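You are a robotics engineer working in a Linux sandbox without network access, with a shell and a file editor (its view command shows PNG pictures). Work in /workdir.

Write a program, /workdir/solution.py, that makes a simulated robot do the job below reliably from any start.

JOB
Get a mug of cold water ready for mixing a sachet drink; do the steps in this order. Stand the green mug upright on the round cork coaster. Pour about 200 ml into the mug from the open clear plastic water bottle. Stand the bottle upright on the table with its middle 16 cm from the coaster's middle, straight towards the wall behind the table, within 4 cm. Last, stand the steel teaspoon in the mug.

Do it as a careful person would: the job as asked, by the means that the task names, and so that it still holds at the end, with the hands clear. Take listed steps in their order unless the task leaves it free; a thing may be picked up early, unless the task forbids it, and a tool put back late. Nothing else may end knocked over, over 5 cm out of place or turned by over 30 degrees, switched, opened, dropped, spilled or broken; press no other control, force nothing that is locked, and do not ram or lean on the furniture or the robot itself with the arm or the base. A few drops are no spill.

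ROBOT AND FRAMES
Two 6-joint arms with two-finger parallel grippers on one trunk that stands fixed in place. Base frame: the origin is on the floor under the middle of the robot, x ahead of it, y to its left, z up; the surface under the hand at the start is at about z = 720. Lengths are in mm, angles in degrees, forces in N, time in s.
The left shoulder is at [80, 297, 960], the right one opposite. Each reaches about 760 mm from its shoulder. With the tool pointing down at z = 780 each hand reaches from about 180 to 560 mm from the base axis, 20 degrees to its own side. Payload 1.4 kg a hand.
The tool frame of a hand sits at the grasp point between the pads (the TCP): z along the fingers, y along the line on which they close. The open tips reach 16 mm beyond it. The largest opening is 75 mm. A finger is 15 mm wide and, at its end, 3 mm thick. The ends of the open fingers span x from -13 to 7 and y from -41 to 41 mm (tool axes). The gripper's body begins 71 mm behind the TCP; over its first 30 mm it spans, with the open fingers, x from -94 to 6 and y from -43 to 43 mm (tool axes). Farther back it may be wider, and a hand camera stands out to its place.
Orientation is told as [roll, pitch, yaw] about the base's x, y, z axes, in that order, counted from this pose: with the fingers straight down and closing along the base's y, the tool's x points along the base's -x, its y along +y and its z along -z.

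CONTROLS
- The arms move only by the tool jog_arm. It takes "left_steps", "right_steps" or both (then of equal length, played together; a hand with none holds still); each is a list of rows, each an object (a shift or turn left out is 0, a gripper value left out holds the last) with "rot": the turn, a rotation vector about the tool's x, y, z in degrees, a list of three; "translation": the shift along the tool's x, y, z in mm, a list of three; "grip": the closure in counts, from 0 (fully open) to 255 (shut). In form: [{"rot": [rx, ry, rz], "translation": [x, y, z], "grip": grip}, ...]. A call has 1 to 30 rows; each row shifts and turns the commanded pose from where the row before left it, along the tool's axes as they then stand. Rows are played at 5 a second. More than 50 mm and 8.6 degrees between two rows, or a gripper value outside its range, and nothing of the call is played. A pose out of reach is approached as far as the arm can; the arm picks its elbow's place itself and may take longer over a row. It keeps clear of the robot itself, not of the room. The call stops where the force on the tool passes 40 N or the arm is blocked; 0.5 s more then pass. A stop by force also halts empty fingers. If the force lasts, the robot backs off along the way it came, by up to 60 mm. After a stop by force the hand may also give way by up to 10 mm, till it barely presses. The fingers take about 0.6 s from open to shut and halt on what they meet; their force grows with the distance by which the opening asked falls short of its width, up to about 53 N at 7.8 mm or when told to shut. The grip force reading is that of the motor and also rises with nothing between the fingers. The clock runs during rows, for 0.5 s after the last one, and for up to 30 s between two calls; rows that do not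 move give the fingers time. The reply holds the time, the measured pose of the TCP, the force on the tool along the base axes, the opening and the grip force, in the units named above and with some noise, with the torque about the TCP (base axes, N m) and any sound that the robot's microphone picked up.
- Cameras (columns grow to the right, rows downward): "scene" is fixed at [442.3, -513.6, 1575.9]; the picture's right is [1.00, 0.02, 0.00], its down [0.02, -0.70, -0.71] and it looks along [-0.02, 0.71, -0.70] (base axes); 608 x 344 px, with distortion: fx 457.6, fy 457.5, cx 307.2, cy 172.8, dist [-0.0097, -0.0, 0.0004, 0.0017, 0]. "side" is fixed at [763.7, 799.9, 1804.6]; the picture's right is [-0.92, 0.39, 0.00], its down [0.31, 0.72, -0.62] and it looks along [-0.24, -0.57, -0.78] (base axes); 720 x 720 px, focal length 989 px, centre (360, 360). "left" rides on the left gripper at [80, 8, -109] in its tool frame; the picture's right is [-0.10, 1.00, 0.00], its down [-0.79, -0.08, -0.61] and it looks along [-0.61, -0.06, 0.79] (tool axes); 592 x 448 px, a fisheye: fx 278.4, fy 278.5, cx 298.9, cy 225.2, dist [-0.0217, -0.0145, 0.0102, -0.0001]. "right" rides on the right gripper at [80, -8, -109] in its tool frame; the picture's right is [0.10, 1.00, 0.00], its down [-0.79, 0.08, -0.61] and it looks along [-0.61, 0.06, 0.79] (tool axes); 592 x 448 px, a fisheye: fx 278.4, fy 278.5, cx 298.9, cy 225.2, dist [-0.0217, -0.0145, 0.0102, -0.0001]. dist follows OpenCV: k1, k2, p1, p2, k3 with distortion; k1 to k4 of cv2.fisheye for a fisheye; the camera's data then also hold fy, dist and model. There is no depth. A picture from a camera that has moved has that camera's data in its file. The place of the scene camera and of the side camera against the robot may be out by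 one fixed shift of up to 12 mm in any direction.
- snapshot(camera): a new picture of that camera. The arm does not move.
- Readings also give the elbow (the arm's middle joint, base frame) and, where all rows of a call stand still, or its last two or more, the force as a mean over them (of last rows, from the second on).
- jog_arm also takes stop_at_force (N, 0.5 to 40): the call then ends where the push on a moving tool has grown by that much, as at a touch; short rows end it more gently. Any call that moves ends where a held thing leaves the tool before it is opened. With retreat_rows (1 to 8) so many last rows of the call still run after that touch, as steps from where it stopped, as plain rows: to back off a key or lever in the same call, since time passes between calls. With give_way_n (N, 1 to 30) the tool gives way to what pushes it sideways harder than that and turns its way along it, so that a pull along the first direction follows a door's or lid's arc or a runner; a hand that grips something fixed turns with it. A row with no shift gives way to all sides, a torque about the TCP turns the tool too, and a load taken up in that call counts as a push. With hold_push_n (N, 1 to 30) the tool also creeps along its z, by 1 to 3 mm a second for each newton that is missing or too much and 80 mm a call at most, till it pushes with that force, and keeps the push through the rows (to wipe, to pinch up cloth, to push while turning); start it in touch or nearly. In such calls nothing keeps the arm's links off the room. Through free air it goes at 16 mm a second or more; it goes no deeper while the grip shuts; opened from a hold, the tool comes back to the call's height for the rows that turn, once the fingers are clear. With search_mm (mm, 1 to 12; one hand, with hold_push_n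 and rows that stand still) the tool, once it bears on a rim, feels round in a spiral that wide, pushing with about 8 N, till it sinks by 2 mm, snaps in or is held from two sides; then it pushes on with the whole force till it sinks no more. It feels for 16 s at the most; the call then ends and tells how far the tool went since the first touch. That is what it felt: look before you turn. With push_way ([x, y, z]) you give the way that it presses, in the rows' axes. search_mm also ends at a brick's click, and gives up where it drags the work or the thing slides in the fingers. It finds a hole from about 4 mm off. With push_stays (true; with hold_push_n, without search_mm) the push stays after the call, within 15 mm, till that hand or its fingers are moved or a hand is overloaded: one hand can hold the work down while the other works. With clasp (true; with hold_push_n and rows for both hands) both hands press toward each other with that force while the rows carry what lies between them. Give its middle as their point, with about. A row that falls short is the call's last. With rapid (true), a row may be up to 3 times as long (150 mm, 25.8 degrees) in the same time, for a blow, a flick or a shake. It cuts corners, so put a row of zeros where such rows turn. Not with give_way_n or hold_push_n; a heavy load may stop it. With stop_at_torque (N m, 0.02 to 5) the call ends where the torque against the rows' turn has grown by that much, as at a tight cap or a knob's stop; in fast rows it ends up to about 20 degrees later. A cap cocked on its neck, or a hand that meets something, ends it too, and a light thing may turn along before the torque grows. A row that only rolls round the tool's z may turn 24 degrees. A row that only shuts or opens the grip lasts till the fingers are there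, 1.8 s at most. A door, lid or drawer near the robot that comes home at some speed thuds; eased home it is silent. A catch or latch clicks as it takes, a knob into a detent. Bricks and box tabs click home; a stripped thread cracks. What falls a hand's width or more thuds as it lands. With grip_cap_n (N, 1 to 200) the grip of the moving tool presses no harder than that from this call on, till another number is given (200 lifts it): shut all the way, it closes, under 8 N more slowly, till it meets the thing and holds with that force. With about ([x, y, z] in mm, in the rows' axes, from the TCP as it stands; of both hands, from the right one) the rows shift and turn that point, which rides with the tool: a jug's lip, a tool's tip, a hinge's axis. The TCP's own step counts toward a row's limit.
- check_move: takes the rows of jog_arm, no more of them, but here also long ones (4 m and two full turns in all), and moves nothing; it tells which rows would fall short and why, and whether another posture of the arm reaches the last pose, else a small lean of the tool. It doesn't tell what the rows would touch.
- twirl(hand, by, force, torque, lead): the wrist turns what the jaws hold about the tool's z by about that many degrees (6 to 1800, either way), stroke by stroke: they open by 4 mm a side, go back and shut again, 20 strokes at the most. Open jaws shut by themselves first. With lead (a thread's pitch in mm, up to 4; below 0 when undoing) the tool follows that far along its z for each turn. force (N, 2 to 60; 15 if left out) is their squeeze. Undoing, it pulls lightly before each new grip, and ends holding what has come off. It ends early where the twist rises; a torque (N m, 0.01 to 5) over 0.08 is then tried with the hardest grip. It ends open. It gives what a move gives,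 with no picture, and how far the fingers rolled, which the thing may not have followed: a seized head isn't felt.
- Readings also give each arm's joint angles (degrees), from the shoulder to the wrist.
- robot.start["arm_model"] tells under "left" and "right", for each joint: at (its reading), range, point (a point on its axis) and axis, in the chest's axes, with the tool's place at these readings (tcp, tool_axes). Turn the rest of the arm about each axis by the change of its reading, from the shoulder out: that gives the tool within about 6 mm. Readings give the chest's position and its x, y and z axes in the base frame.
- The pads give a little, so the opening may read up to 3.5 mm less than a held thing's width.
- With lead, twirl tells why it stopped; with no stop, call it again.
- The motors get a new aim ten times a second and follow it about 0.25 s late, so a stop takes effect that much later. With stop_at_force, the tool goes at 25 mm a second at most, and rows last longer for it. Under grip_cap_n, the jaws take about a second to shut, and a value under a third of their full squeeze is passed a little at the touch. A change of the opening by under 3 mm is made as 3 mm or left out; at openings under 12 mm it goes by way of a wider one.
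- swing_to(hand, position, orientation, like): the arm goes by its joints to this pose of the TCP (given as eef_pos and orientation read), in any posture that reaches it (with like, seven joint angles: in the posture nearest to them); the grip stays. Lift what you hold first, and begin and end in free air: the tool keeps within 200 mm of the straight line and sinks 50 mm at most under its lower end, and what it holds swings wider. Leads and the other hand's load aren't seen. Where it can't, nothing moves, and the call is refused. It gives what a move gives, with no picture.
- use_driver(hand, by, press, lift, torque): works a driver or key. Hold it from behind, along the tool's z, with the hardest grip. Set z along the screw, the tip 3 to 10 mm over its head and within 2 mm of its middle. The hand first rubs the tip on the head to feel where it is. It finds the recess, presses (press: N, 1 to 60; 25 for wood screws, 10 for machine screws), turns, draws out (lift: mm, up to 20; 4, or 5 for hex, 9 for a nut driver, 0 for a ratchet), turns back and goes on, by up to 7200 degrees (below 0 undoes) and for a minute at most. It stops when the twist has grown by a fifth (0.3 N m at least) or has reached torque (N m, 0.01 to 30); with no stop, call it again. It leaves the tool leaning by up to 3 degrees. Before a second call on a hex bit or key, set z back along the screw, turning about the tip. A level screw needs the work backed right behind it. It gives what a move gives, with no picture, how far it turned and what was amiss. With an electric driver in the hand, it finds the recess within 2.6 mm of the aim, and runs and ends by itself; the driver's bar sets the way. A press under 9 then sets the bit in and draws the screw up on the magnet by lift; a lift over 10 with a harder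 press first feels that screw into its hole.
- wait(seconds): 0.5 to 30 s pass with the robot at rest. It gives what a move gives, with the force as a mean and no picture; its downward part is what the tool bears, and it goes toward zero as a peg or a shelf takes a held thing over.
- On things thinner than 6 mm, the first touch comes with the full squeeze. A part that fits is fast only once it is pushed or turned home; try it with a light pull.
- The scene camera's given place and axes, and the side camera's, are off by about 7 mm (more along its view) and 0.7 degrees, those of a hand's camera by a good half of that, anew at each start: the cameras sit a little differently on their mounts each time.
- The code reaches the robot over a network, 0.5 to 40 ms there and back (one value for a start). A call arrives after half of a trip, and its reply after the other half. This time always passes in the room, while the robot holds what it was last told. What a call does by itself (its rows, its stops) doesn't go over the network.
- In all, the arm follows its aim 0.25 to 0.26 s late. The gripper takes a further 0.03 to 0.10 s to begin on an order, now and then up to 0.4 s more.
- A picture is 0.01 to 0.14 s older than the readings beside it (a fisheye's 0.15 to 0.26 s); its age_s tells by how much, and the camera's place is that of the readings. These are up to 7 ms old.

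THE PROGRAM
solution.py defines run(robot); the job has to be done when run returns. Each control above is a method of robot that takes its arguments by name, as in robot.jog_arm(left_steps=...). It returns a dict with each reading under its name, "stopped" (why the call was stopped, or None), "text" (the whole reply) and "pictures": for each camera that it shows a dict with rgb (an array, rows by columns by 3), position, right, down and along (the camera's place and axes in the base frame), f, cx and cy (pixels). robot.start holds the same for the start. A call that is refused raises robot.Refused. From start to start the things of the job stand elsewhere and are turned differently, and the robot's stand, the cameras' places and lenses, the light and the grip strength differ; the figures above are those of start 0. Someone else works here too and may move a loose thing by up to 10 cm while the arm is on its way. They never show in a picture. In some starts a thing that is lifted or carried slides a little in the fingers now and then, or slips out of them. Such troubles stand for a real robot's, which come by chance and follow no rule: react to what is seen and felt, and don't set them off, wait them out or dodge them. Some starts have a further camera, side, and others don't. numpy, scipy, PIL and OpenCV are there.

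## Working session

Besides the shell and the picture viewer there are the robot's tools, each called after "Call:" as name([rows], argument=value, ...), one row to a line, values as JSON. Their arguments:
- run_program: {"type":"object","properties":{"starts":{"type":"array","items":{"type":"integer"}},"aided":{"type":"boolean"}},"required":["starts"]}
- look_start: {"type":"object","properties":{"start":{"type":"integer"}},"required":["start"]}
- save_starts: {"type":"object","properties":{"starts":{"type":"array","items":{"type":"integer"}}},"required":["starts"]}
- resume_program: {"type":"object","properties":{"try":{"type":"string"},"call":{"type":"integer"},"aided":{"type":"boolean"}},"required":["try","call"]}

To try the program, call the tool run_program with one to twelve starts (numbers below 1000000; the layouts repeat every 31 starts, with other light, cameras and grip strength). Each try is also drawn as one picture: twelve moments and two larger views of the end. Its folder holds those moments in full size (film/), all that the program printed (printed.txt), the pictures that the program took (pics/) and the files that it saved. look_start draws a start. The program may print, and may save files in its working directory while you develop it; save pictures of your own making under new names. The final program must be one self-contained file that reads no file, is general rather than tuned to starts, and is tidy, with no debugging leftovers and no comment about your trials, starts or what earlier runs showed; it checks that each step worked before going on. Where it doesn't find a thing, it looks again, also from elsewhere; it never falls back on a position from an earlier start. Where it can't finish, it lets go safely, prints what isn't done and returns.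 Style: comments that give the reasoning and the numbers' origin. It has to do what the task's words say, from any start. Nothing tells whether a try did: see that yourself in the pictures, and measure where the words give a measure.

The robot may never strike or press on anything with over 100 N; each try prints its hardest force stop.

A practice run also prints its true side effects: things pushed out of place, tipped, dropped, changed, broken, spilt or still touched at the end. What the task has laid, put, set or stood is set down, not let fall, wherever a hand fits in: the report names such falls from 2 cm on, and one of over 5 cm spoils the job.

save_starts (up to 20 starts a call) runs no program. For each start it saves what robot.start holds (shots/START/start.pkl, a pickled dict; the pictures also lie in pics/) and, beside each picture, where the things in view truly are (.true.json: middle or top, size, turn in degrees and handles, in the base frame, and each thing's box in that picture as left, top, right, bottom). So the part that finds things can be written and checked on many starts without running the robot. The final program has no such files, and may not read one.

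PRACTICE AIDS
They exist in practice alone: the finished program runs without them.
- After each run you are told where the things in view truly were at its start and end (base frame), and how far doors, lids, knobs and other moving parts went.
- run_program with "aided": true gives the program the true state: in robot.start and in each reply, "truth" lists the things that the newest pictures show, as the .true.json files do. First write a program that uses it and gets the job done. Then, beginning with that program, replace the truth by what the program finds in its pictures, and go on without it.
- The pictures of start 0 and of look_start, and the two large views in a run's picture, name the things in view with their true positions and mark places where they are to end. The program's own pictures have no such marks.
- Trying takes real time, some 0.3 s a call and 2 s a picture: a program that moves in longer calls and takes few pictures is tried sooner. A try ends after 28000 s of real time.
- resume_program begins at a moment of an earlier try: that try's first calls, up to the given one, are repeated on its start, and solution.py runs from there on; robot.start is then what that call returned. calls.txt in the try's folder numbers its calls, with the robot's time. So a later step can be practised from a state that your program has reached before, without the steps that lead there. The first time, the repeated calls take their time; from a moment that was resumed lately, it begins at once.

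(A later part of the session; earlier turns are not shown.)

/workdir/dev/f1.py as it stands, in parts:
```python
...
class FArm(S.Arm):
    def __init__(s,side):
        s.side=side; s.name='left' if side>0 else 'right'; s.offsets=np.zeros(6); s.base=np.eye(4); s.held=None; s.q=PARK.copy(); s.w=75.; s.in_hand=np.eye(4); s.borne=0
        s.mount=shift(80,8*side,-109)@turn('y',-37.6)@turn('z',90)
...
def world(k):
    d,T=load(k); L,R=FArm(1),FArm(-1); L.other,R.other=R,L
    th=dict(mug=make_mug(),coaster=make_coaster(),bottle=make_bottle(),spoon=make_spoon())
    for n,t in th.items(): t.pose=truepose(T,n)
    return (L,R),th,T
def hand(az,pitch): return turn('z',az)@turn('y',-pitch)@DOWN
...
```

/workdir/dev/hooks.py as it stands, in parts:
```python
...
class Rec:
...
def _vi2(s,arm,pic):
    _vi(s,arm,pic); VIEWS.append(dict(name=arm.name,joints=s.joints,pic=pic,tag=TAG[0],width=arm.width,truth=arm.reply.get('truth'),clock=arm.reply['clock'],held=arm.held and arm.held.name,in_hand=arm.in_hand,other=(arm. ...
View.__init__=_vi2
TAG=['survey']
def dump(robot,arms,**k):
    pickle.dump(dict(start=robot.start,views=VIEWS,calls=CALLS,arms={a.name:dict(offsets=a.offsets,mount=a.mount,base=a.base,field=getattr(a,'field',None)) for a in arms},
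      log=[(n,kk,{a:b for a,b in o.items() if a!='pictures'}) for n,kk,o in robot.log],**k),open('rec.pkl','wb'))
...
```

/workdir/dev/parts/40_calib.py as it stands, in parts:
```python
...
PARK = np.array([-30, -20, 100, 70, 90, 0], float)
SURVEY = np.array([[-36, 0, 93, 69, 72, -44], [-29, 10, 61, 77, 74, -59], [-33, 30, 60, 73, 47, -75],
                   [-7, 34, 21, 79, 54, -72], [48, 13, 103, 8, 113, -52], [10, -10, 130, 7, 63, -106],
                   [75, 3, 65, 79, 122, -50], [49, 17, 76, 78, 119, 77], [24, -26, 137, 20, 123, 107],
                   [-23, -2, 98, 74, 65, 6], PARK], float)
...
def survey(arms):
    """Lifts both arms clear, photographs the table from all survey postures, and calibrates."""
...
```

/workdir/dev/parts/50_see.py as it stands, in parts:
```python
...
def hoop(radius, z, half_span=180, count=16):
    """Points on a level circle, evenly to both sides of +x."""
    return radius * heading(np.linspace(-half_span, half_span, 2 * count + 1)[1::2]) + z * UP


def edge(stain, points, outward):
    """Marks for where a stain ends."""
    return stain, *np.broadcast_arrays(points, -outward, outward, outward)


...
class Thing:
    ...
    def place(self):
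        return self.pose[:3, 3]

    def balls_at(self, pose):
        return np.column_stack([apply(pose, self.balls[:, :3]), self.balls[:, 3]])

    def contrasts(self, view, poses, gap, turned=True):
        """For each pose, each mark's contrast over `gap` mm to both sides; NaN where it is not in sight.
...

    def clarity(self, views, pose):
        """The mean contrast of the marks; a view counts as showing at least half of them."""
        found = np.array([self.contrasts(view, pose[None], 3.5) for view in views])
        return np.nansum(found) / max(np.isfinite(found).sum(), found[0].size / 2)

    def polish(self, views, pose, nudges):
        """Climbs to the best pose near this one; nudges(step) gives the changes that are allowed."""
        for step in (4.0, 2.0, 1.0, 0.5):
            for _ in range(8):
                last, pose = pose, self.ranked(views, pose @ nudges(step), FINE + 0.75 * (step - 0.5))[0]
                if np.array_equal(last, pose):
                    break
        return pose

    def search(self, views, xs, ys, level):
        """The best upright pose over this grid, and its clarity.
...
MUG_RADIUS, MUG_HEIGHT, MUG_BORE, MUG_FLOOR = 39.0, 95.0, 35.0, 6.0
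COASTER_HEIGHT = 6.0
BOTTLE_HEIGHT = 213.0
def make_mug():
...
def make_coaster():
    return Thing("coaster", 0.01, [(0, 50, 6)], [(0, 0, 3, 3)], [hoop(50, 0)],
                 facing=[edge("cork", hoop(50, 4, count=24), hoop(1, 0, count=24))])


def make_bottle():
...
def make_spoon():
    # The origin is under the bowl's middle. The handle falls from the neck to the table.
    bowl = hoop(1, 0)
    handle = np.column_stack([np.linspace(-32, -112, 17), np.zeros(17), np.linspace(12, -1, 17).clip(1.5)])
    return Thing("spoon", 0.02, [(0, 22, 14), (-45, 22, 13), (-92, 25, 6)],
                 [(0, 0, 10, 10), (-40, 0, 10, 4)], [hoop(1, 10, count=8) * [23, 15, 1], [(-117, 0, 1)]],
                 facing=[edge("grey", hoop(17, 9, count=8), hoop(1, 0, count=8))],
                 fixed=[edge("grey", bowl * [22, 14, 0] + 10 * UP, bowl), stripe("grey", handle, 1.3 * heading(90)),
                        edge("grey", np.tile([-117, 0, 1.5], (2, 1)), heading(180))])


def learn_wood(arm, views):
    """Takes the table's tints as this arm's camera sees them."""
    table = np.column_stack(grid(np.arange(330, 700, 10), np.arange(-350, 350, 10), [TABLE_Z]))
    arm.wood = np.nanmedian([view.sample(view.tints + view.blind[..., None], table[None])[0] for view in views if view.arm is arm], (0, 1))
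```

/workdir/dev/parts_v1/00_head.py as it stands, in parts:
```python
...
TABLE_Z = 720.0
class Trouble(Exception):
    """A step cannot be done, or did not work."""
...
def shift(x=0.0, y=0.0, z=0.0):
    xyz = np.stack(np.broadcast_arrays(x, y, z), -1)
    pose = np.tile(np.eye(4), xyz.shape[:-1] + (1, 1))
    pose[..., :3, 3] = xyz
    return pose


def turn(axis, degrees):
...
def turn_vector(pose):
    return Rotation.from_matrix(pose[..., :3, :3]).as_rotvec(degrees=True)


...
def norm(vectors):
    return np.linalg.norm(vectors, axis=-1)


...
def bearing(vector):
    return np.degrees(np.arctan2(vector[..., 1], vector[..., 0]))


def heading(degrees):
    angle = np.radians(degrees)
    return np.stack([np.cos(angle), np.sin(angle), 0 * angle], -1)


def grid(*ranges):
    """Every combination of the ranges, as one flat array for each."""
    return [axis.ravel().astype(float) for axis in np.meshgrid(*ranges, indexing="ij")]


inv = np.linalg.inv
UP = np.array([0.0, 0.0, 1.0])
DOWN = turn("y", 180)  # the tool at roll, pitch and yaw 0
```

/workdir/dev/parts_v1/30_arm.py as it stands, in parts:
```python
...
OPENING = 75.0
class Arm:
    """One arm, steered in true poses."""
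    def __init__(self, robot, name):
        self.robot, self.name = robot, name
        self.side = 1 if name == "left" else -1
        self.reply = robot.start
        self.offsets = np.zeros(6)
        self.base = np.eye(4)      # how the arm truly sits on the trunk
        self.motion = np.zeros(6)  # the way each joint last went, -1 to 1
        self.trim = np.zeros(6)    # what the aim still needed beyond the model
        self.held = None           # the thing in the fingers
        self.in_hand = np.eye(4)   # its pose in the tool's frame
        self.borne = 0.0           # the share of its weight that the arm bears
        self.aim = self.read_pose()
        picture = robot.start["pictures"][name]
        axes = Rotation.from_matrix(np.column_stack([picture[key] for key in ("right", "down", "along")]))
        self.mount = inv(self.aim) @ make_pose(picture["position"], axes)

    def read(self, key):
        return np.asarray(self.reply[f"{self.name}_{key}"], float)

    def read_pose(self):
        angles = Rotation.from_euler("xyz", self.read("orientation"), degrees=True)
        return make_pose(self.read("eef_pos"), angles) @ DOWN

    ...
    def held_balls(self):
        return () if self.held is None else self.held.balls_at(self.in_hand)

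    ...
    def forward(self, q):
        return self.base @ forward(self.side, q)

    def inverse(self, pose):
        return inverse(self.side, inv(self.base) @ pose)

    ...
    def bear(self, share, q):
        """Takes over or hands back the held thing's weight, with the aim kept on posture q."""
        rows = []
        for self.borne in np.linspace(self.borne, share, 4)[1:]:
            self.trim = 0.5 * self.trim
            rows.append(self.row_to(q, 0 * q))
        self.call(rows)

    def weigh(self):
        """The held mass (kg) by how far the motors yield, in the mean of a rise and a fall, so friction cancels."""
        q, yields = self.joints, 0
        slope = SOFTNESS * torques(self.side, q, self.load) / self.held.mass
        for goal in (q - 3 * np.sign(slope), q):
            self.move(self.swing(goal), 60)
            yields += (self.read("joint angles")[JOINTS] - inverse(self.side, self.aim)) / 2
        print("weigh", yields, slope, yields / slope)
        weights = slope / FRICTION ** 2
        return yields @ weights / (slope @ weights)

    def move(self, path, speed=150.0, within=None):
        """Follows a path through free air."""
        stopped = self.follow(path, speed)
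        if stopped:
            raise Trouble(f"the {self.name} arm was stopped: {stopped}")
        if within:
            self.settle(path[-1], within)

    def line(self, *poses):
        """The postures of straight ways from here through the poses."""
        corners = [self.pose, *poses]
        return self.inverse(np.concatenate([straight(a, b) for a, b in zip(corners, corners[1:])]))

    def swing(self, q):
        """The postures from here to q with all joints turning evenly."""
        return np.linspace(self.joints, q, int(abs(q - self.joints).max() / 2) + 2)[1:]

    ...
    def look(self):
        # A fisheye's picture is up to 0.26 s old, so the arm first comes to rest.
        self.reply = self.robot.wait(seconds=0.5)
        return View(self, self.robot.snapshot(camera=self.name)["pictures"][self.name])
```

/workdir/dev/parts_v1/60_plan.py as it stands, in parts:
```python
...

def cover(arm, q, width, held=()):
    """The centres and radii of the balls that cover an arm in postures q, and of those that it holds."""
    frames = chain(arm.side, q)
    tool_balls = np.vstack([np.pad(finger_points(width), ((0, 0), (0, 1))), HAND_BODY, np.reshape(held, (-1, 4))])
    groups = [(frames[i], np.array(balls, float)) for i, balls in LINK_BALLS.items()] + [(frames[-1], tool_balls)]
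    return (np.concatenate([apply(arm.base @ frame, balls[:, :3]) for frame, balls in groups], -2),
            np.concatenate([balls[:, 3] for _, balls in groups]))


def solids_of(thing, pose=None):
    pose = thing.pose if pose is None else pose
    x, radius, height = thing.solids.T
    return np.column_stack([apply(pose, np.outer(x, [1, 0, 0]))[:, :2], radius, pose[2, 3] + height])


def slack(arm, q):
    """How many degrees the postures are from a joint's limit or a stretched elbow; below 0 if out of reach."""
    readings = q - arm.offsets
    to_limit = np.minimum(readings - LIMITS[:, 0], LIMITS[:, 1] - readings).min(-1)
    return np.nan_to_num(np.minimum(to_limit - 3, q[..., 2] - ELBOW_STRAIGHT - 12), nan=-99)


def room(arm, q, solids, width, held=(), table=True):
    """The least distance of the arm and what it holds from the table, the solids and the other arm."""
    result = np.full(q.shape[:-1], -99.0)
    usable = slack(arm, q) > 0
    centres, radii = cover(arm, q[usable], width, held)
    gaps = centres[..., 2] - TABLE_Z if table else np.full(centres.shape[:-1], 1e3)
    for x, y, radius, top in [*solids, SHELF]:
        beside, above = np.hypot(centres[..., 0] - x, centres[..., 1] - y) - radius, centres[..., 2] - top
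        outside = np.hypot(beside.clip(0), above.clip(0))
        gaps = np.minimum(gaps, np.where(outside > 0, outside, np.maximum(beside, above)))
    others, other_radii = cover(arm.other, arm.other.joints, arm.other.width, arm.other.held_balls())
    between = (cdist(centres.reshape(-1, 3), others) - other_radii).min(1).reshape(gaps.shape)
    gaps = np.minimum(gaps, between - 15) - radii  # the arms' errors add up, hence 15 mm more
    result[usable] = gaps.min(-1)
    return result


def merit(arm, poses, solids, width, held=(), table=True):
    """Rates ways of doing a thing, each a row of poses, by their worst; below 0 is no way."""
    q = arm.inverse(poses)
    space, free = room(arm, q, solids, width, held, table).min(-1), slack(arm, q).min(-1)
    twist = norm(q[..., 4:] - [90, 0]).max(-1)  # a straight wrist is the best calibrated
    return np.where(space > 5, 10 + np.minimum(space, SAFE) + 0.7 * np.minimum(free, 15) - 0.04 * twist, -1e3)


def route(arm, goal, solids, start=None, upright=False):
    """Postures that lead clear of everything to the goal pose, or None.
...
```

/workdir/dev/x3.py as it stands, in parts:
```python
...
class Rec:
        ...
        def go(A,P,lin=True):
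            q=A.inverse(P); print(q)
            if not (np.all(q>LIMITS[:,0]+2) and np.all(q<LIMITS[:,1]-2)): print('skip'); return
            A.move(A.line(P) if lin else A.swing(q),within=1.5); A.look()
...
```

```bash
cd /workdir/dev && python - <<'E'
p='parts/50_see.py'; s=open(p).read()
i=s.index('    def clarity'); j=s.index('    def polish')
s=s[:i]+'''    def clarity(self, views, pose):
        """The marks' mean contrast in the best sixth of the views; a view counts as showing half of them at least."""
        found = np.concatenate([self.contrasts(view, pose[None], 3.5) for view in views])
        means = np.nansum(found, 1) / np.maximum(np.isfinite(found).sum(1), found.shape[1] / 2)
        return np.sort(means)[-len(views) // 6:].mean()

'''+s[j:]
s=s.replace('''edge("grey", np.tile([-117, 0, 1.5], (2, 1)), heading(180))])''','''edge("grey", np.tile([-117, 0, 1.5], (2, 1)), heading(180))], clear=0.55)''')
s=s.replace('''edge("cork", hoop(50, 4, count=24), hoop(1, 0, count=24))])''','''edge("cork", hoop(50, 4, count=24), hoop(1, 0, count=24))], clear=0.18)''')
open(p,'w').write(s)

p='parts/60_plan.py'; s=open(p).read()
s=s.replace('''    others, other_radii = cover(arm.other, arm.other.joints, arm.other.width, arm.other.held_balls())
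    between = (cdist(centres.reshape(-1, 3), others) - other_radii).min(1).reshape(gaps.shape)
    gaps = np.minimum(gaps, between - 15) - radii  # the arms' errors add up, hence 15 mm more
    result[usable] = gaps.min(-1)
''','''    other = arm.other
    for posture in (other.joints, *other.intended):
        others, other_radii = cover(other, posture, other.width, other.held_balls())
        between = (cdist(centres.reshape(-1, 3), others) - other_radii).min(1).reshape(gaps.shape)
        gaps = np.minimum(gaps, between - 15)  # the arms' errors add up, hence 15 mm more
    result[usable] = (gaps - radii).min(-1)
''')
s=s.replace('''def merit(''','''def in_sight(eyes, points, centres, radii):
    """For each eye, the share of the points that none of the balls hides."""
    ways = (points - eyes[:, None])[:, :, None]
    offsets = centres - eyes[:, None, None]
    along = ((offsets * ways).sum(-1) / (ways * ways).sum(-1)).clip(0, 1)
    return (norm(offsets - along[..., None] * ways) > np.maximum(radii, 12)).all(-1).mean(-1)


def merit(''',1)
s=s.replace(', held=(), table=True):',', held=()):').replace(" if table else np.full(centres.shape[:-1], 1e3)","").replace("held, table)","held)")
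open(p,'w').write(s)

p='parts/30_arm.py'; s=open(p).read()
s=s.replace('''        self.aim = self.read_pose()
        picture''','''        self.intended = []         # postures that the other arm has to leave room for
        self.aim = self.read_pose()
        picture''')
s=s.replace('''        print("weigh", yields, slope, yields / slope)
''','''        print("weigh", (yields / (slope + 1e-6))[1:4])
''')
open(p,'w').write(s)

p='parts/40_calib.py'; s=open(p).read()
open(p,'w').write(s)
E
cat > parts/70_hand.py <<'E'

# ----------------------------------------------------------------------- handling

HEADINGS = np.arange(-180, 180, 7.5)
CARRY_HEIGHT = 22.0  # clears the spoon and a bottle's cap, and is no great fall
MOVED = 12.0         # the cameras agree better than this; a thing that is further off has been moved


def pitched(degrees):
    """The tool pointing down, then tipped towards +x; its camera is underneath."""
    return turn("y", -degrees) @ DOWN


def all_round(place):
    return shift(*place) @ turn("z", HEADINGS)


def best_first(scores):
    order = np.argsort(-scores)
    return order[scores[order] > 0]


class Workplace:
    """The arms and the things, and the moves that all steps are made of."""

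    def __init__(self, robot):
        self.arms = left, right = Arm(robot, "left"), Arm(robot, "right")
        left.other, right.other = right, left
        self.things = make_coaster(), make_mug(), make_bottle(), make_spoon()
        self.coaster, self.mug, self.bottle, self.spoon = self.things
        self.backdrop = None

    def begin(self):
        views = survey(self.arms)
        for arm in self.arms:
            learn_wood(arm, views)
        self.take_stock(views)
        # Other things stand further back. They are not looked for; the arms keep out of there.
        far = max(self.coaster.place[0] + 160, *(thing.place[0] for thing in self.things)) + 75
        self.backdrop = (far + 1e4, 0, 1e4, TABLE_Z + 240)

    def take_stock(self, views):
        """Finds all things, wherever on the table they stand."""
        for thing in self.things:
            thing.pose, _ = thing.search(views, np.arange(230, 800, 7), np.arange(-500, 550, 7), TABLE_Z)
            if not self.spot(thing, views, reach=10):
                raise Trouble(f"the {thing.name} is not to be seen")
            print(thing.name, thing.place, bearing(thing.pose[:3, 0]))

    def tour(self):
        """Pictures from round the table; both hands are parked before and after."""
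        views = []
        for arm in self.arms:
            for posture in SURVEY[::2]:
                arm.move(arm.swing(posture))
                views.append(arm.look())
        return views

    def on_coaster(self, within):
        return norm((self.mug.place - self.coaster.place)[:2]) < within

    def spot(self, thing, views, reach=130):
        """Looks for a thing round where it was; tells whether it is there."""
        steps = np.arange(-reach, reach + 1, 5)
        level = TABLE_Z + COASTER_HEIGHT * (thing is self.mug and self.on_coaster(50))
        pose, clarity = thing.search(views, thing.place[0] + steps, thing.place[1] + steps, level)
        print("spot", thing.name, views[0].arm.name, pose[:3, 3] - thing.place, round(bearing(pose[:3, 0])), round(clarity, 2))
        if clarity > thing.clear:
            if thing is self.mug and len(views) == 1:  # one picture may hide the handle
                pose = shift(*(pose[:3, 3] - thing.place)) @ thing.pose
            thing.pose = pose
        return clarity > thing.clear

    def confirm(self, thing, arm, reach=130):
        """Makes sure with an arm's camera that a thing is still in its place, and takes that place more exactly."""
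        was = thing.place
        if not self.spot(thing, [arm.look()], reach) or norm(thing.place - was) > MOVED:
            raise Trouble(f"the {thing.name} is not where it was")

    def solids(self, *but):
        """What stands about, but for these things and those in a hand."""
        but = [*but, *(arm.held for arm in self.arms)]
        return np.vstack([solids_of(thing) for thing in self.things if thing not in but] + [self.backdrop])

    def travel(self, arm, goals, within=1.5):
        """Goes to the first of the goal poses that a way leads to; tells which that was."""
        for index, goal in enumerate(goals[:12]):
            path = route(arm, goal, self.solids(), upright=arm.held in (self.mug, self.bottle))
            if path is not None:
                arm.move(path, 120 if arm.held else 200, within)
                return index
        raise Trouble(f"no clear way for the {arm.name} hand")

    def park(self, arm):
        if abs(arm.joints - PARK).max() > 6:
            self.travel(arm, [arm.forward(PARK)], within=None)

    def watch(self, thing, busy, poses, rises=(40, 50, 60)):
        """Has the idle hand look at a thing, clear of the poses that the busy hand is about to take.

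        If the thing does not show, the hand tries from other sides.
        """
        arm, (_, radius, height) = busy.other, thing.solids[0]
        target = thing.place + height * UP
        way, spin, distance, rise = grid(np.arange(-180, 180, 15), [0, -35, 35, -70, 70], [270, 330, 400, 480], rises)
        # The fingers stand in the middle of the picture, so the target is held 22 degrees beside them.
        hands = (shift(*target) @ turn("z", way) @ turn("y", rise - 90) @ turn("z", spin)
                 @ shift(z=distance) @ pitched(22 - 37.6) @ shift(*-arm.mount[:3, 3]))
        reachable = slack(arm, arm.inverse(hands)) > 0
        hands, way, distance, rise = hands[reachable], way[reachable], distance[reachable], rise[reachable]
        busy.intended = busy.inverse(poses)
        scores = merit(arm, hands[:, None], self.solids(), OPENING) - 0.05 * (distance - 270)
        standing = [other.balls_at(other.pose) for other in self.things if other not in (thing, busy.held)]
        busy.intended, postures = [], (busy.joints, busy.intended[-1])
        for posture in postures:
            centres, radii = cover(busy, posture, busy.width, busy.held_balls())
            balls = np.vstack([np.column_stack([centres, radii]), *standing])
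            scores += 25 * in_sight((hands @ arm.mount)[:, :3, 3], target + hoop(radius, 0, count=4), balls[:, :3], balls[:, 3])
        for _ in range(3):
            order = best_first(scores)
            k = order[self.travel(arm, hands[order], within=None)]
            print("watch", way[k], distance[k], rise[k], scores[k])
            was = thing.place
            if self.spot(thing, [arm.look()]):
                if norm((thing.place - was)[:2]) > MOVED:
                    raise Trouble(f"the {thing.name} has been moved")
                return
            scores[abs((way - way[k] + 180) % 360 - 180) < 40] = -1
        raise Trouble(f"the {thing.name} is not to be seen")

    def feel_hold(self, arm):
        """Finds how the held thing now lies between the pads."""
        thing, view = arm.held, arm.look()

        def nudges(step):
            x, z, tip = grid(*[[0, -step, step]] * 3)
            return inv(arm.in_hand) @ shift(x, 0, z) @ turn("y", 0.6 * tip) @ arm.in_hand

        pose = thing.polish([view], view.tool @ arm.in_hand, nudges)
        change = inv(view.tool) @ pose @ inv(arm.in_hand)
        print("hold", thing.name, change[:3, 3], turn_vector(change)[1].round(1), round(thing.clarity([view], pose), 2), arm.width)

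    def pick(self, thing, plan, opening, force, widths, press=0.0):
        """Takes a thing by the best of plan's (score, arm, grasp pose, pose to come from)."""
        options = sorted((option for option in plan if option[0] > 0), key=lambda option: -option[0])
        if not options:
            raise Trouble(f"no way to take hold of the {thing.name}")
        arm = options[0][1]
        options = [option for option in options if option[1] is arm]
        _, _, grasp, start = options[self.travel(arm, [option[3] for option in options])]
        print(thing.name, arm.name, options[0][0], arm.inverse(grasp), (inv(thing.pose) @ grasp)[:3, 2])
        grip, retreat = inv(thing.pose) @ grasp, inv(grasp) @ start
        self.confirm(thing, arm)
        arm.opening, arm.retreat = opening, retreat
        arm.grip(opening)
        arm.move(arm.line(thing.pose @ grip @ retreat, shift(z=2 * press) @ thing.pose @ grip), 60, within=1.0)
        self.confirm(thing, arm, reach=15)
        if press:
            arm.move(arm.line(shift(z=-press) @ thing.pose @ grip), 20)
        else:
            arm.move(arm.line(thing.pose @ grip), 20, within=1.5)
        print("at grasp", (inv(thing.pose @ grip) @ arm.pose)[:3, 3], (arm.pose - thing.pose @ grip)[2, 3], arm.read("contact_force"))
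        arm.grip(0, force)
        print("closed", arm.width, arm.read("finger_force"), (inv(thing.pose @ grip) @ arm.pose)[:3, 3])
        if not widths[0] < arm.width < widths[1]:
            raise Trouble(f"the fingers did not close on the {thing.name} as they should")
        self.confirm(thing, arm, reach=15)
        arm.held, arm.in_hand, arm.borne = thing, inv(arm.pose) @ thing.pose, 0.0
        self.feel_hold(arm)
        lift = arm.line(shift(z=CARRY_HEIGHT) @ arm.pose)
        arm.bear(1.0, lift[0] / 2 + arm.joints / 2)
        arm.move(lift, 40, within=2.0)
        self.feel_hold(arm)
        return arm

    def let_go(self, arm):
        """Opens the fingers and backs off the way they came."""
        arm.held, arm.trim = None, 0 * arm.trim
        arm.grip(arm.opening)
        arm.move(arm.line(arm.pose @ arm.retreat), 60)
        arm.retreat = None
        arm.grip(OPENING)

    def carry(self, arm, place):
        """Brings the held thing over a place, turned as suits the arm; gives its pose to be."""
        poses = all_round(place)
        tools = poses @ inv(arm.in_hand)
        above, solids = shift(z=CARRY_HEIGHT) @ tools, self.solids()
        scores = np.minimum(merit(arm, np.stack([tools, tools @ arm.retreat], 1), solids, arm.opening),
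                            merit(arm, above[:, None], solids, arm.width, arm.held_balls()))
        order = best_first(scores + 6 - 0.03 * norm(turn_vector(inv(arm.pose) @ tools)))
        return poses[order[self.travel(arm, above[order])]]

    def set_down(self, arm, pose):
        """Lowers the held thing to a pose, hands over its weight and lets go."""
        thing = arm.held
        self.feel_hold(arm)
        tool = pose @ inv(arm.in_hand)
        arm.move(arm.line(shift(z=8) @ tool), 40, within=1.0)
        arm.move(arm.line(shift(z=1) @ tool), 20)
        print("down", (arm.pose @ arm.in_hand - pose)[:3, 3], arm.read("contact_force"))
        arm.bear(0.0, arm.inverse(shift(z=-1) @ tool))
        print("down", (arm.pose @ arm.in_hand - pose)[:3, 3], arm.read("contact_force"))
        thing.pose = pose
        self.let_go(arm)
        self.confirm(thing, arm)
E
cat > parts/80_job.py <<'E'


# ------------------------------------------------------------------------ the job

# The more the hand is pitched, the longer the chord that a finger cuts in the mug, so the
# less deep it goes. (pitch, the TCP's depth under the rim, its lead that centres the chord)
RIM_GRIPS = [(25, 15, -2), (38, 12, 0), (50, 9, 2), (62, 6, 4)]
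# (turn of the hand, its pitch) on the spoon's handle; with these the fingers clear the mug's rim.
SPOON_GRIPS = [(180, -22), (180, -10), (0, 34)]


def water_left(tilt):
    """What stays in the bottle at a tilt: all that lies lower than its lip."""
    z = np.arange(3.5, BOTTLE_HEIGHT)
    radius = np.interp(z, [137, 190], [31.5, 11.5])
    level = (((BOTTLE_HEIGHT - z) / np.tan(np.radians(tilt)) - 11.5) / radius).clip(-1, 1)
    return (radius ** 2 * (np.arccos(-level) + level * np.sqrt(1 - level ** 2))).sum() / 1000


def tilt_for(water):
    tilts = np.arange(100, 40, -0.5)
    return np.interp(water, [water_left(tilt) for tilt in tilts], tilts)


class Job(Workplace):

    def mug_goal(self):
        return self.coaster.place + COASTER_HEIGHT * UP

    def plan_mug(self):
        """The mug is wider than the jaws open, so they pinch its wall, from above."""
        body = solids_of(self.mug)
        body[0, 3] -= 60  # one finger goes inside
        others, lifts = self.solids(self.mug), shift(z=np.array([0.0, 50.0]))
        for arm, (pitch, depth, ahead), side in itertools.product(self.arms, RIM_GRIPS, (-1, 1)):
            grip = shift(ahead, 35 * side, MUG_HEIGHT - depth) @ pitched(pitch)
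            picks, puts = (lifts @ (all_round(place) @ grip)[:, None] for place in (self.mug.place, self.mug_goal()))
            turns = abs((HEADINGS[:, None] - HEADINGS + 180) % 360 - 180)
            then = (merit(arm, puts, others, 48) - 0.04 * turns).max(1)
            scores = np.minimum(merit(arm, picks, np.vstack([others, body]), 48), then) - 0.1 * pitch + 10
            yield from ((score, arm, *poses) for score, poses in zip(scores, picks))

    def place_mug(self):
        arm = self.pick(self.mug, self.plan_mug(), 48, 200, (1.5, 20))
        pose = self.carry(arm, self.mug_goal())
        self.watch(self.coaster, arm, pose @ inv(arm.in_hand) @ [arm.retreat, np.eye(4)], rises=(30, 40, 50))
        pose[:3, 3] = self.mug_goal()
        self.set_down(arm, pose)
        self.spot(self.mug, [arm.other.look()])
        print("off coaster", self.mug.place - self.coaster.place)

    def bottle_goal(self):
        return self.coaster.place + [160, 0, 0]

    def pouring(self, way, spin, tilt):
        """The bottle's pose as it is tilted towards the heading `way`, turned by `spin` about its axis."""
        cos, sin = np.cos(np.radians(tilt)), np.sin(np.radians(tilt))
        back = 12 + 1.6 * np.maximum(45 - tilt, 0)
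        up = np.maximum(MUG_HEIGHT + 22 + 0.7 * np.maximum(85 - tilt, 0), BOTTLE_HEIGHT * cos + 19 * sin + CARRY_HEIGHT)
        return (shift(*self.mug.place) @ turn("z", way) @ shift(-back, 0, up)
                @ turn("y", tilt) @ shift(-13, 0, -BOTTLE_HEIGHT) @ turn("z", spin))

    def pouring_merits(self, arm, grip):
        way, spin = grid(np.arange(-180, 180, 15), [-60, -45, -30, 30, 45, 60])
        poses = self.pouring(way[:, None], spin[:, None], np.array([0, 20, 40, 55, 72, 84, 96.0])) @ grip
        return way, spin, merit(arm, poses, self.solids(self.bottle), 64, self.bottle.balls_at(inv(grip)))

    def plan_bottle(self):
        others, backs = self.solids(self.bottle), shift(np.array([0.0, -40.0, -75.0]))
        grip = shift(-4, 0, 100) @ pitched(75)
        for arm in self.arms:
            picks, puts = (all_round(place)[:, None] @ backs @ grip for place in (self.bottle.place, self.bottle_goal()))
            later = min(merit(arm, puts, others, OPENING).max(), self.pouring_merits(arm, grip)[2].max() + 10)
            scores = merit(arm, picks, others, OPENING)
            scores = np.minimum(scores, later) + 0.1 * scores - arm.side
            yield from ((score, arm, poses[0], poses[-1]) for score, poses in zip(scores, picks))

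    def pour(self):
        arm = self.pick(self.bottle, self.plan_bottle(), OPENING, 25, (50, 70))
        arm.in_hand = arm.in_hand @ turn("z", bearing(inv(arm.in_hand)[:3, 2]))
        grip = inv(arm.in_hand)
        way, spin, scores = self.pouring_merits(arm, grip)
        starts = self.pouring(way, spin, 0 * way) @ grip
        order = best_first(scores + 8 - 0.02 * norm(turn_vector(inv(arm.pose) @ starts)) - 0.01 * norm(starts[:, :3, 3] - arm.pose[:3, 3]))
        k = order[self.travel(arm, starts[order])]
        full = self.bottle.mass = arm.weigh()
        print("pour", way[k], spin[k], scores[k], full, arm.trim)
        self.watch(self.mug, arm, self.pouring(way[k], spin[k], np.array([20, 40, 60, 96, 84.0])) @ grip, rises=(52, 60, 68))

        def tilt(a, b, speed):
            arm.move(arm.inverse(self.pouring(way[k], spin[k], np.linspace(a, b, 2 + int(abs(b - a) / 2))[1:]) @ grip), speed, within=1.5)

        TAG[0] = "pour"
        poured, lag = 0, 0
        for _ in range(4):
            self.feel_hold(arm)
            left = 1000 * full - 22 - poured
            first, last = tilt_for(left) - 8, tilt_for(left - min(200 - poured, 130)) + lag
            tilt(0, first, 100)
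            arm.other.look()
            a = first
            for b in np.linspace(first + 6, last, 4):
                tilt(a, b, 20)
                a = b
                arm.reply = arm.robot.wait(seconds=3)
                arm.other.look()
            reached = np.degrees(np.arccos((arm.pose @ arm.in_hand)[2, 2]))
            tilt(last, first, 60)
            arm.reply = arm.robot.wait(seconds=1)
            tilt(first, 0, 100)
            self.bottle.mass = arm.weigh()
            arm.weigh()
            arm.trim = 0 * arm.trim
            arm.other.look()
            poured = 1000 * (full - self.bottle.mass)
            lag = np.clip(last - tilt_for(1000 * self.bottle.mass - 22), -4, lag + 4)
            print("round", first, last, reached, "poured", poured, "lag", lag)
            if poured > 170:
                break
        TAG[0] = "after"
        self.park(arm.other)
        self.stand_bottle(arm)

    def stand_bottle(self, arm):
        self.set_down(arm, self.carry(arm, self.bottle_goal()))
        print("bottle off", self.bottle.place - self.bottle_goal())

    def dipping(self, heights):
        """The spoon's poses, bowl down and leaning 15 degrees, with its tip so high over the mug's floor."""
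        return (all_round(self.mug.place)[:, None] @ shift(14, 0, MUG_FLOOR + np.array(heights))
                @ turn("y", 90 - 15) @ shift(-22.5, 0, -10))

    def dipping_merits(self, arm, grip):
        body = solids_of(self.mug)
        body[0, 3] -= 25  # the fingertips go inside
        poses = self.dipping([6, 60, 115]) @ grip
        poses = np.concatenate([poses, poses[:, :1] @ shift(z=-50)], 1)
        return merit(arm, poses, np.vstack([self.solids(self.mug, self.spoon), body]), 22)

    def plan_spoon(self):
        others = self.solids(self.spoon)
        for arm, (flip, pitch) in itertools.product(self.arms, SPOON_GRIPS):
            low = 16 * np.cos(np.radians(pitch)) + 7.5 * np.sin(np.radians(abs(pitch)))  # the tips' lowest corner
            grip = shift(-84, 0, low) @ turn("z", flip) @ pitched(pitch)
            poses = shift(z=np.array([0.0, 20.0, 60.0])) @ self.spoon.pose @ grip
            # The tips are to touch the table, so the room is judged a little higher up.
            score = min(merit(arm, poses[1:], others, 30), slack(arm, arm.inverse(poses[0])) * 100, self.dipping_merits(arm, grip).max())
            print("spoon option", arm.name, flip, pitch, merit(arm, poses[1:], others, 30), self.dipping_merits(arm, grip).max())
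            yield score, arm, poses[0], poses[-1]

    def stand_spoon(self):
        arm = self.pick(self.spoon, self.plan_spoon(), 30, 200, (1.5, 14), press=4)
        grip = inv(arm.in_hand)
        order = best_first(self.dipping_merits(arm, grip) + 6 - 0.03 * norm(turn_vector(inv(arm.pose) @ self.dipping([115])[:, 0] @ grip)))
        k = order[self.travel(arm, self.dipping([115])[order, 0] @ grip)]
        self.watch(self.mug, arm, self.dipping([60, 6])[k] @ grip)
        self.feel_hold(arm)
        arm.move(arm.line(self.dipping([85])[k, 0] @ grip), 60, within=1.5)
        arm.other.look()
        arm.move(arm.line(self.dipping([6])[k, 0] @ grip), 40, within=1.5)
        print("dipped", arm.read("contact_force"))
        arm.look()
        arm.other.look()
        arm.opening, arm.retreat = 22, shift(z=-50)
        self.let_go(arm)
        arm.look()
        arm.other.look()
E
rm parts/70_job.py
python - <<'E'
p='/workdir/dev/hooks.py'; s=open(p).read()
s=s.replace("in_hand=arm.in_hand,other=","in_hand=arm.in_hand,things={t.name:t.pose for t in JOB[0].things} if JOB else {},other=").replace("TAG=['survey']","TAG=['survey']; JOB=[]")
open(p,'w').write(s)
E
cat > r1.py <<'E'
def peek(job,arm,target,combos):
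    for d,rise,side in combos:
        way,spin=grid(side+np.arange(-60,61,10),[0,-35,35,-70,70])
        hands=(shift(*target)@turn("z",way)@turn("y",rise-90)@turn("z",spin)@shift(z=d)@pitched(22-37.6)@shift(*-arm.mount[:3,3]))
        order=best_first(merit(arm,hands[:,None],job.solids(),OPENING)-0.1*abs(way-side))
        try: job.travel(arm,hands[order],within=None); arm.look()
        except Trouble as t: print(t)
    job.park(arm)
def parkall(job):
    for arm in sorted(job.arms,key=lambda a:-a.pose[2,3]): job.park(arm)
def run(robot):
    robot=Rec(robot); job=Job(robot); JOB.append(job)
    try:
        job.begin(); TAG[0]='mug'
        job.place_mug(); parkall(job); TAG[0]='peek0'
        L,R=job.arms
        peek(job,L,job.mug.place+95*UP,[(200,88,-30),(200,70,-30),(200,58,-30)]); peek(job,R,job.bottle.place+120*UP,[(300,45,0),(250,20,0)])
        TAG[0]='bottle'
        job.pour(); parkall(job); TAG[0]='peek1'
        peek(job,L,job.mug.place+95*UP,[(200,88,-30),(200,70,-30),(200,50,-30)]); peek(job,R,job.bottle.place+100*UP,[(300,55,20),(300,40,20),(250,20,20)])
        TAG[0]='spoon'
        job.stand_spoon(); parkall(job)
    finally: dump(robot,job.arms,things={t.name:t.pose for t in job.things})
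E
cat build.py; ./mk.sh r1.py; sed -i 's/th=dict(mug=make_mug(),coaster=make_coaster()/th=dict(coaster=make_coaster(),mug=make_mug()/; s/s.borne=0$/s.borne=0; s.intended=[]/' f1.py; cat > f2.py <<'E'
from f1 import *
def job(k):
    arms,th,T=world(k); J=Job.__new__(Job); J.arms=arms; J.things=tuple(th.values()); J.coaster,J.mug,J.bottle,J.spoon=J.things
    far = max(J.coaster.place[0] + 160, *(thing.place[0] for thing in J.things)) + 75; J.backdrop=(far + 1e4, 0, 1e4, TABLE_Z + 240)
    return J
if __name__=='__main__':
  import io,contextlib
  for k in range(31):
    J=job(k); best=lambda pl:max(pl,key=lambda o:o[0])
    a=best(J.plan_mug()); J.mug.pose=J.coaster.pose@shift(z=6)@turn('z',bearing(J.mug.pose[:3,0]))
    b=best(J.plan_bottle()); J.bottle.pose=shift(*J.bottle_goal())
    with contextlib.redirect_stdout(io.StringIO()): c=list(J.plan_spoon())
    print(k,a[1].name[0],round(a[0]),b[1].name[0],round(b[0]),'spoon yaw',round(bearing(J.spoon.pose[:3,0])),[max(round(float(o[0])),0) for o in c])
E
python f2.py
```

```text
import glob,sys
def source(extra=None):
    s=''.join(open(f).read() for f in sorted(glob.glob('/workdir/dev/parts/*.py')))
    if extra: s+='\n'+open(extra).read()
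    return s.rstrip('\n')+'\n'
if __name__=='__main__':
    open('/workdir/solution.py','w').write(source(sys.argv[1] if len(sys.argv)>1 else None))
0 l 52 r 45 spoon yaw -82 [37, 37, 35, 0, 0, 0]
1 l 51 r 43 spoon yaw -13 [0, 0, 40, 0, 0, 0]
2 r 34 r 46 spoon yaw -117 [0, 38, 0, 0, 0, 0]
3 l 50 r 45 spoon yaw -40 [0, 0, 39, 0, 0, 0]
4 r 50 r 44 spoon yaw 48 [37, 37, 34, 0, 0, 41]
5 r 51 r 45 spoon yaw 99 [0, 0, 0, 0, 0, 18]
6 r 51 r 45 spoon yaw 176 [0, 17, 0, 0, 0, 0]
7 l 53 l 19 spoon yaw 53 [0, 0, 0, 0, 0, 0]
8 r 53 r 39 spoon yaw 79 [37, 37, 36, 0, 0, 0]
9 l 52 r 45 spoon yaw -22 [0, 0, 39, 0, 0, 0]
10 r 48 r 44 spoon yaw -163 [37, 39, 0, 0, 0, 0]
11 l 52 r 44 spoon yaw -28 [0, 0, 40, 0, 0, 0]
12 r 50 r 45 spoon yaw 155 [0, 0, 0, 0, 0, 0]
13 l 35 l 44 spoon yaw 104 [0, 0, 0, 0, 0, 0]
14 r 50 r 43 spoon yaw -124 [0, 0, 0, 0, 0, 0]
15 l 49 r 43 spoon yaw 17 [0, 0, 0, 0, 0, 0]
16 l 46 r 46 spoon yaw -178 [0, 0, 0, 0, 0, 0]
17 r 51 l 45 spoon yaw 31 [0, 0, 37, 0, 0, 37]
18 l 49 r 45 spoon yaw 9 [0, 0, 40, 0, 0, 0]
19 l 52 r 44 spoon yaw 8 [0, 0, 41, 0, 0, 0]
20 l 52 r 42 spoon yaw -38 [0, 0, 39, 0, 0, 0]
21 r 49 r 43 spoon yaw 0 [0, 0, 0, 0, 0, 39]
22 l 52 l 35 spoon yaw -147 [0, 0, 0, 0, 0, 0]
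23 l 49 r 44 spoon yaw 76 [0, 24, 0, 0, 0, 26]
24 r 50 l 44 spoon yaw 13 [0, 0, 0, 0, 0, 0]
25 l 51 l 37 spoon yaw -132 [0, 40, 0, 0, 0, 0]
26 l 51 r 45 spoon yaw 131 [0, 0, 0, 0, 0, 0]
27 l 51 r 42 spoon yaw 132 [0, 0, 0, 0, 0, 0]
28 l 52 r 45 spoon yaw -132 [0, 0, 0, 0, 0, 0]
29 r 43 r 45 spoon yaw -89 [37, 37, 37, 0, 0, 0]
30 l 50 r 45 spoon yaw -28 [0, 0, 39, 0, 0, 0]
```

```bash
cd /workdir/dev && cat > f3.py <<'E'
from f2 import *
G=[(180,p) for p in (-22,-10,0,10,20,30)]+[(0,p) for p in (45,34,24,12,0)]
print(G)
for k in range(31):
    J=job(k); J.mug.pose=J.coaster.pose@shift(z=6)@turn('z',bearing(J.mug.pose[:3,0])); J.bottle.pose=shift(*J.bottle_goal())
    others=J.solids(J.spoon); o=f'{k:2d} {J.spoon.place[:2].round()} {bearing(J.spoon.pose[:3,0]):5.0f} '
    for arm in J.arms:
        o+=' | '
        for flip,pitch in G:
            low = 16 * np.cos(np.radians(pitch)) + 7.5 * np.sin(np.radians(abs(pitch)))
            grip = shift(-84, 0, low) @ turn("z", flip) @ pitched(pitch)
            poses = shift(z=np.array([0.0, 20.0, 60.0])) @ J.spoon.pose @ grip
            s=slack(arm,arm.inverse(poses)).min(); m=merit(arm, poses[1:], others, 30); dd=J.dipping_merits(arm,grip).max()
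            o+=(f'{s:3.0f}' if s>0 else '  .')+('c' if s>0 and m<0 else ' ')+('d' if dd<0 and s>0 else ' ')
    print(o)
E
python f3.py
```

```text
[(180, -22), (180, -10), (180, 0), (180, 10), (180, 20), (180, 30), (0, 45), (0, 34), (0, 24), (0, 12), (0, 0)]
 0 [410. 267.]   -82  |  43   38   33   28   23 d 17 d  5   13   19   26   32   |   .    .    .    .    .    .    .    .    .    .    .  
 1 [480. 287.]   -13  |   .    .    .    .    .    .   20   29   39   53   43   |   .    .    .    .    .    .    .    .    .    .    .  
 2 [476. 241.]  -117  |   .   15   26   35   43 d 51 d  .    .    .    .    1   |   .    .    .    .    .    .    .    .    .    .    .  
 3 [595. 245.]   -40  |   .    .    .    .    .    .   53   62   54   37   18   |   .    .    .    .    .    .    .    .    .    .    .  
 4 [383. 113.]    48  |  40   37   33   28   24 d 18 d  5 d 13   19   25   31 d |   .    .    .    .    .    .   45   56   66   46   24  
 5 [499. 130.]    99  |   .    .    .   12   32 d 45 d  .    .    .    .    .   |   5c   .    .    .    .    .   23    4    .    .    .  
 6 [332.  31.]   176  |   .    4   24   39   54 d 67 d  .    .    .    .    .   |   .    .   15   31   44 d 56 d  .    .    .    .    .  
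 7 [616. 441.]    53  |   .    .    .    .    .    .   51c  56c  43c  23    .   |   .    .    .    .    .    .    .    .    .    .    .  
 8 [402. 326.]    79  |  42   36   31   26   21 d 15 d  6   15   21   28   34   |   .    .    .    .    .    .   28    .    .    .    .  
 9 [521. 383.]   -22  |   .    .    .    .    .    .   43   51   59   49   34   |   .    .    .    .    .    .    .    .    .    .    .  
10 [322. 149.]  -163  |  12   27   40   51   53 d 44 d  .    .    .    .    .   |   .    .    .    .    .   13 d  .    .    .    .    .  
11 [480. 134.]   -28  |   .    .    .    .    .    .   27   37   47   56   38   |   .    .    .    .    .    .    .    .    .    .    .  
12 [541. 103.]   155  |   .    .    .    .    .   10 d  .    .    .    .    .   |   .    .    .    .    .    .    .    .    .    .    .  
13 [606. 345.]   104  |   .    .    .    .    .    .    .    .    .    .    .   |   .    .    .    .    .    .    .    .    .    .    .  
14 [529. 226.]  -124  |   .    .    .   14   31 d 43 d  .    .    .    .    .   |   .    .    .    .    .    .    .    .    .    .    .  
15 [468. 329.]    17  |   .    .    .    .    .    .   18c  27c  37c  50   44   |   .    .    .    .    .    .    .    .    .    .    .  
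16 [474. 341.]  -178  |   .    .    .   26   48 d 65 d  .    .    .    .    .   |   .    .    .    .    .    .    .    .    .    .    .  
17 [550. 195.]    31  |   .    .    .    .    .    .   47   57   53   41   27   |   .    .    .    .    .    .   40   11    .    .    .  
18 [558. 208.]     9  |   .    .    .    .    .    .   44   55   65   47   28   |   .    .    .    .    .    .    .    .    .    .    .  
19 [644. 365.]     8  |   .    .    .    .    .    .   62   66   54   29    .   |   .    .    .    .    .    .    .    .    .    .    .  
20 [554. 259.]   -38  |   .    .    .    .    .    .   50   59   60   45 d 29cd |   .    .    .    .    .    .    .    .    .    .    .  
21 [468.   0.]     0  |   .    .    .    .    .    .   51 d 60 d 57 d 42 d 27 d |   .    .    .    .    .    .   51   60   57   42   27  
22 [462. 187.]  -147  |   .    .   16c  33c  47cd 61cd  .    .    .    .    .   |   .    .    .    .    .    .    .    .    .    .    .  
23 [408. 169.]    76  |  24c  33   39   44   43 d 39 d  .    .    0    7   12   |   .    .    .    .    .    .   63c  64   50   26    .  
24 [416. 205.]    13  |   .    .    .    .    .    .   17c  24c  31c  42   48   |   .    .    .    .    .    .   47c  33c  12c   .    .  
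25 [363. 395.]  -132  |   .   20   35   49   59 d 49 d  .    .    .    .    .   |   .    .    .    .    .    .    .    .    .    .    .  
26 [417. 332.]   131  |   1c  20c  33   44   55 d 60 d  .    .    .    .    .   |   .    .    .    .    .    .    .    .    .    .    .  
27 [297. 321.]   132  |  25c  38c  48   43 d 35 d 28 d  .    .    .    .    .   |   .    .    .    .    .    .    .    .    .    .    .  
28 [579. 271.]  -132  |   .    .    .    .    .   14cd  .    .    .    .    .   |   .    .    .    .    .    .    .    .    .    .    .  
29 [513. 133.]   -89  |  27   23   19   15   11 d  6 d 26   30   34   32   28   |   .    .    .    .    .    .    .    .    .    .    .  
30 [554. 346.]   -28  |   .    .    .    .    .    .   51   59   60   45   29   |   .    .    .    .    .    .    .    .    .    .    .  
```

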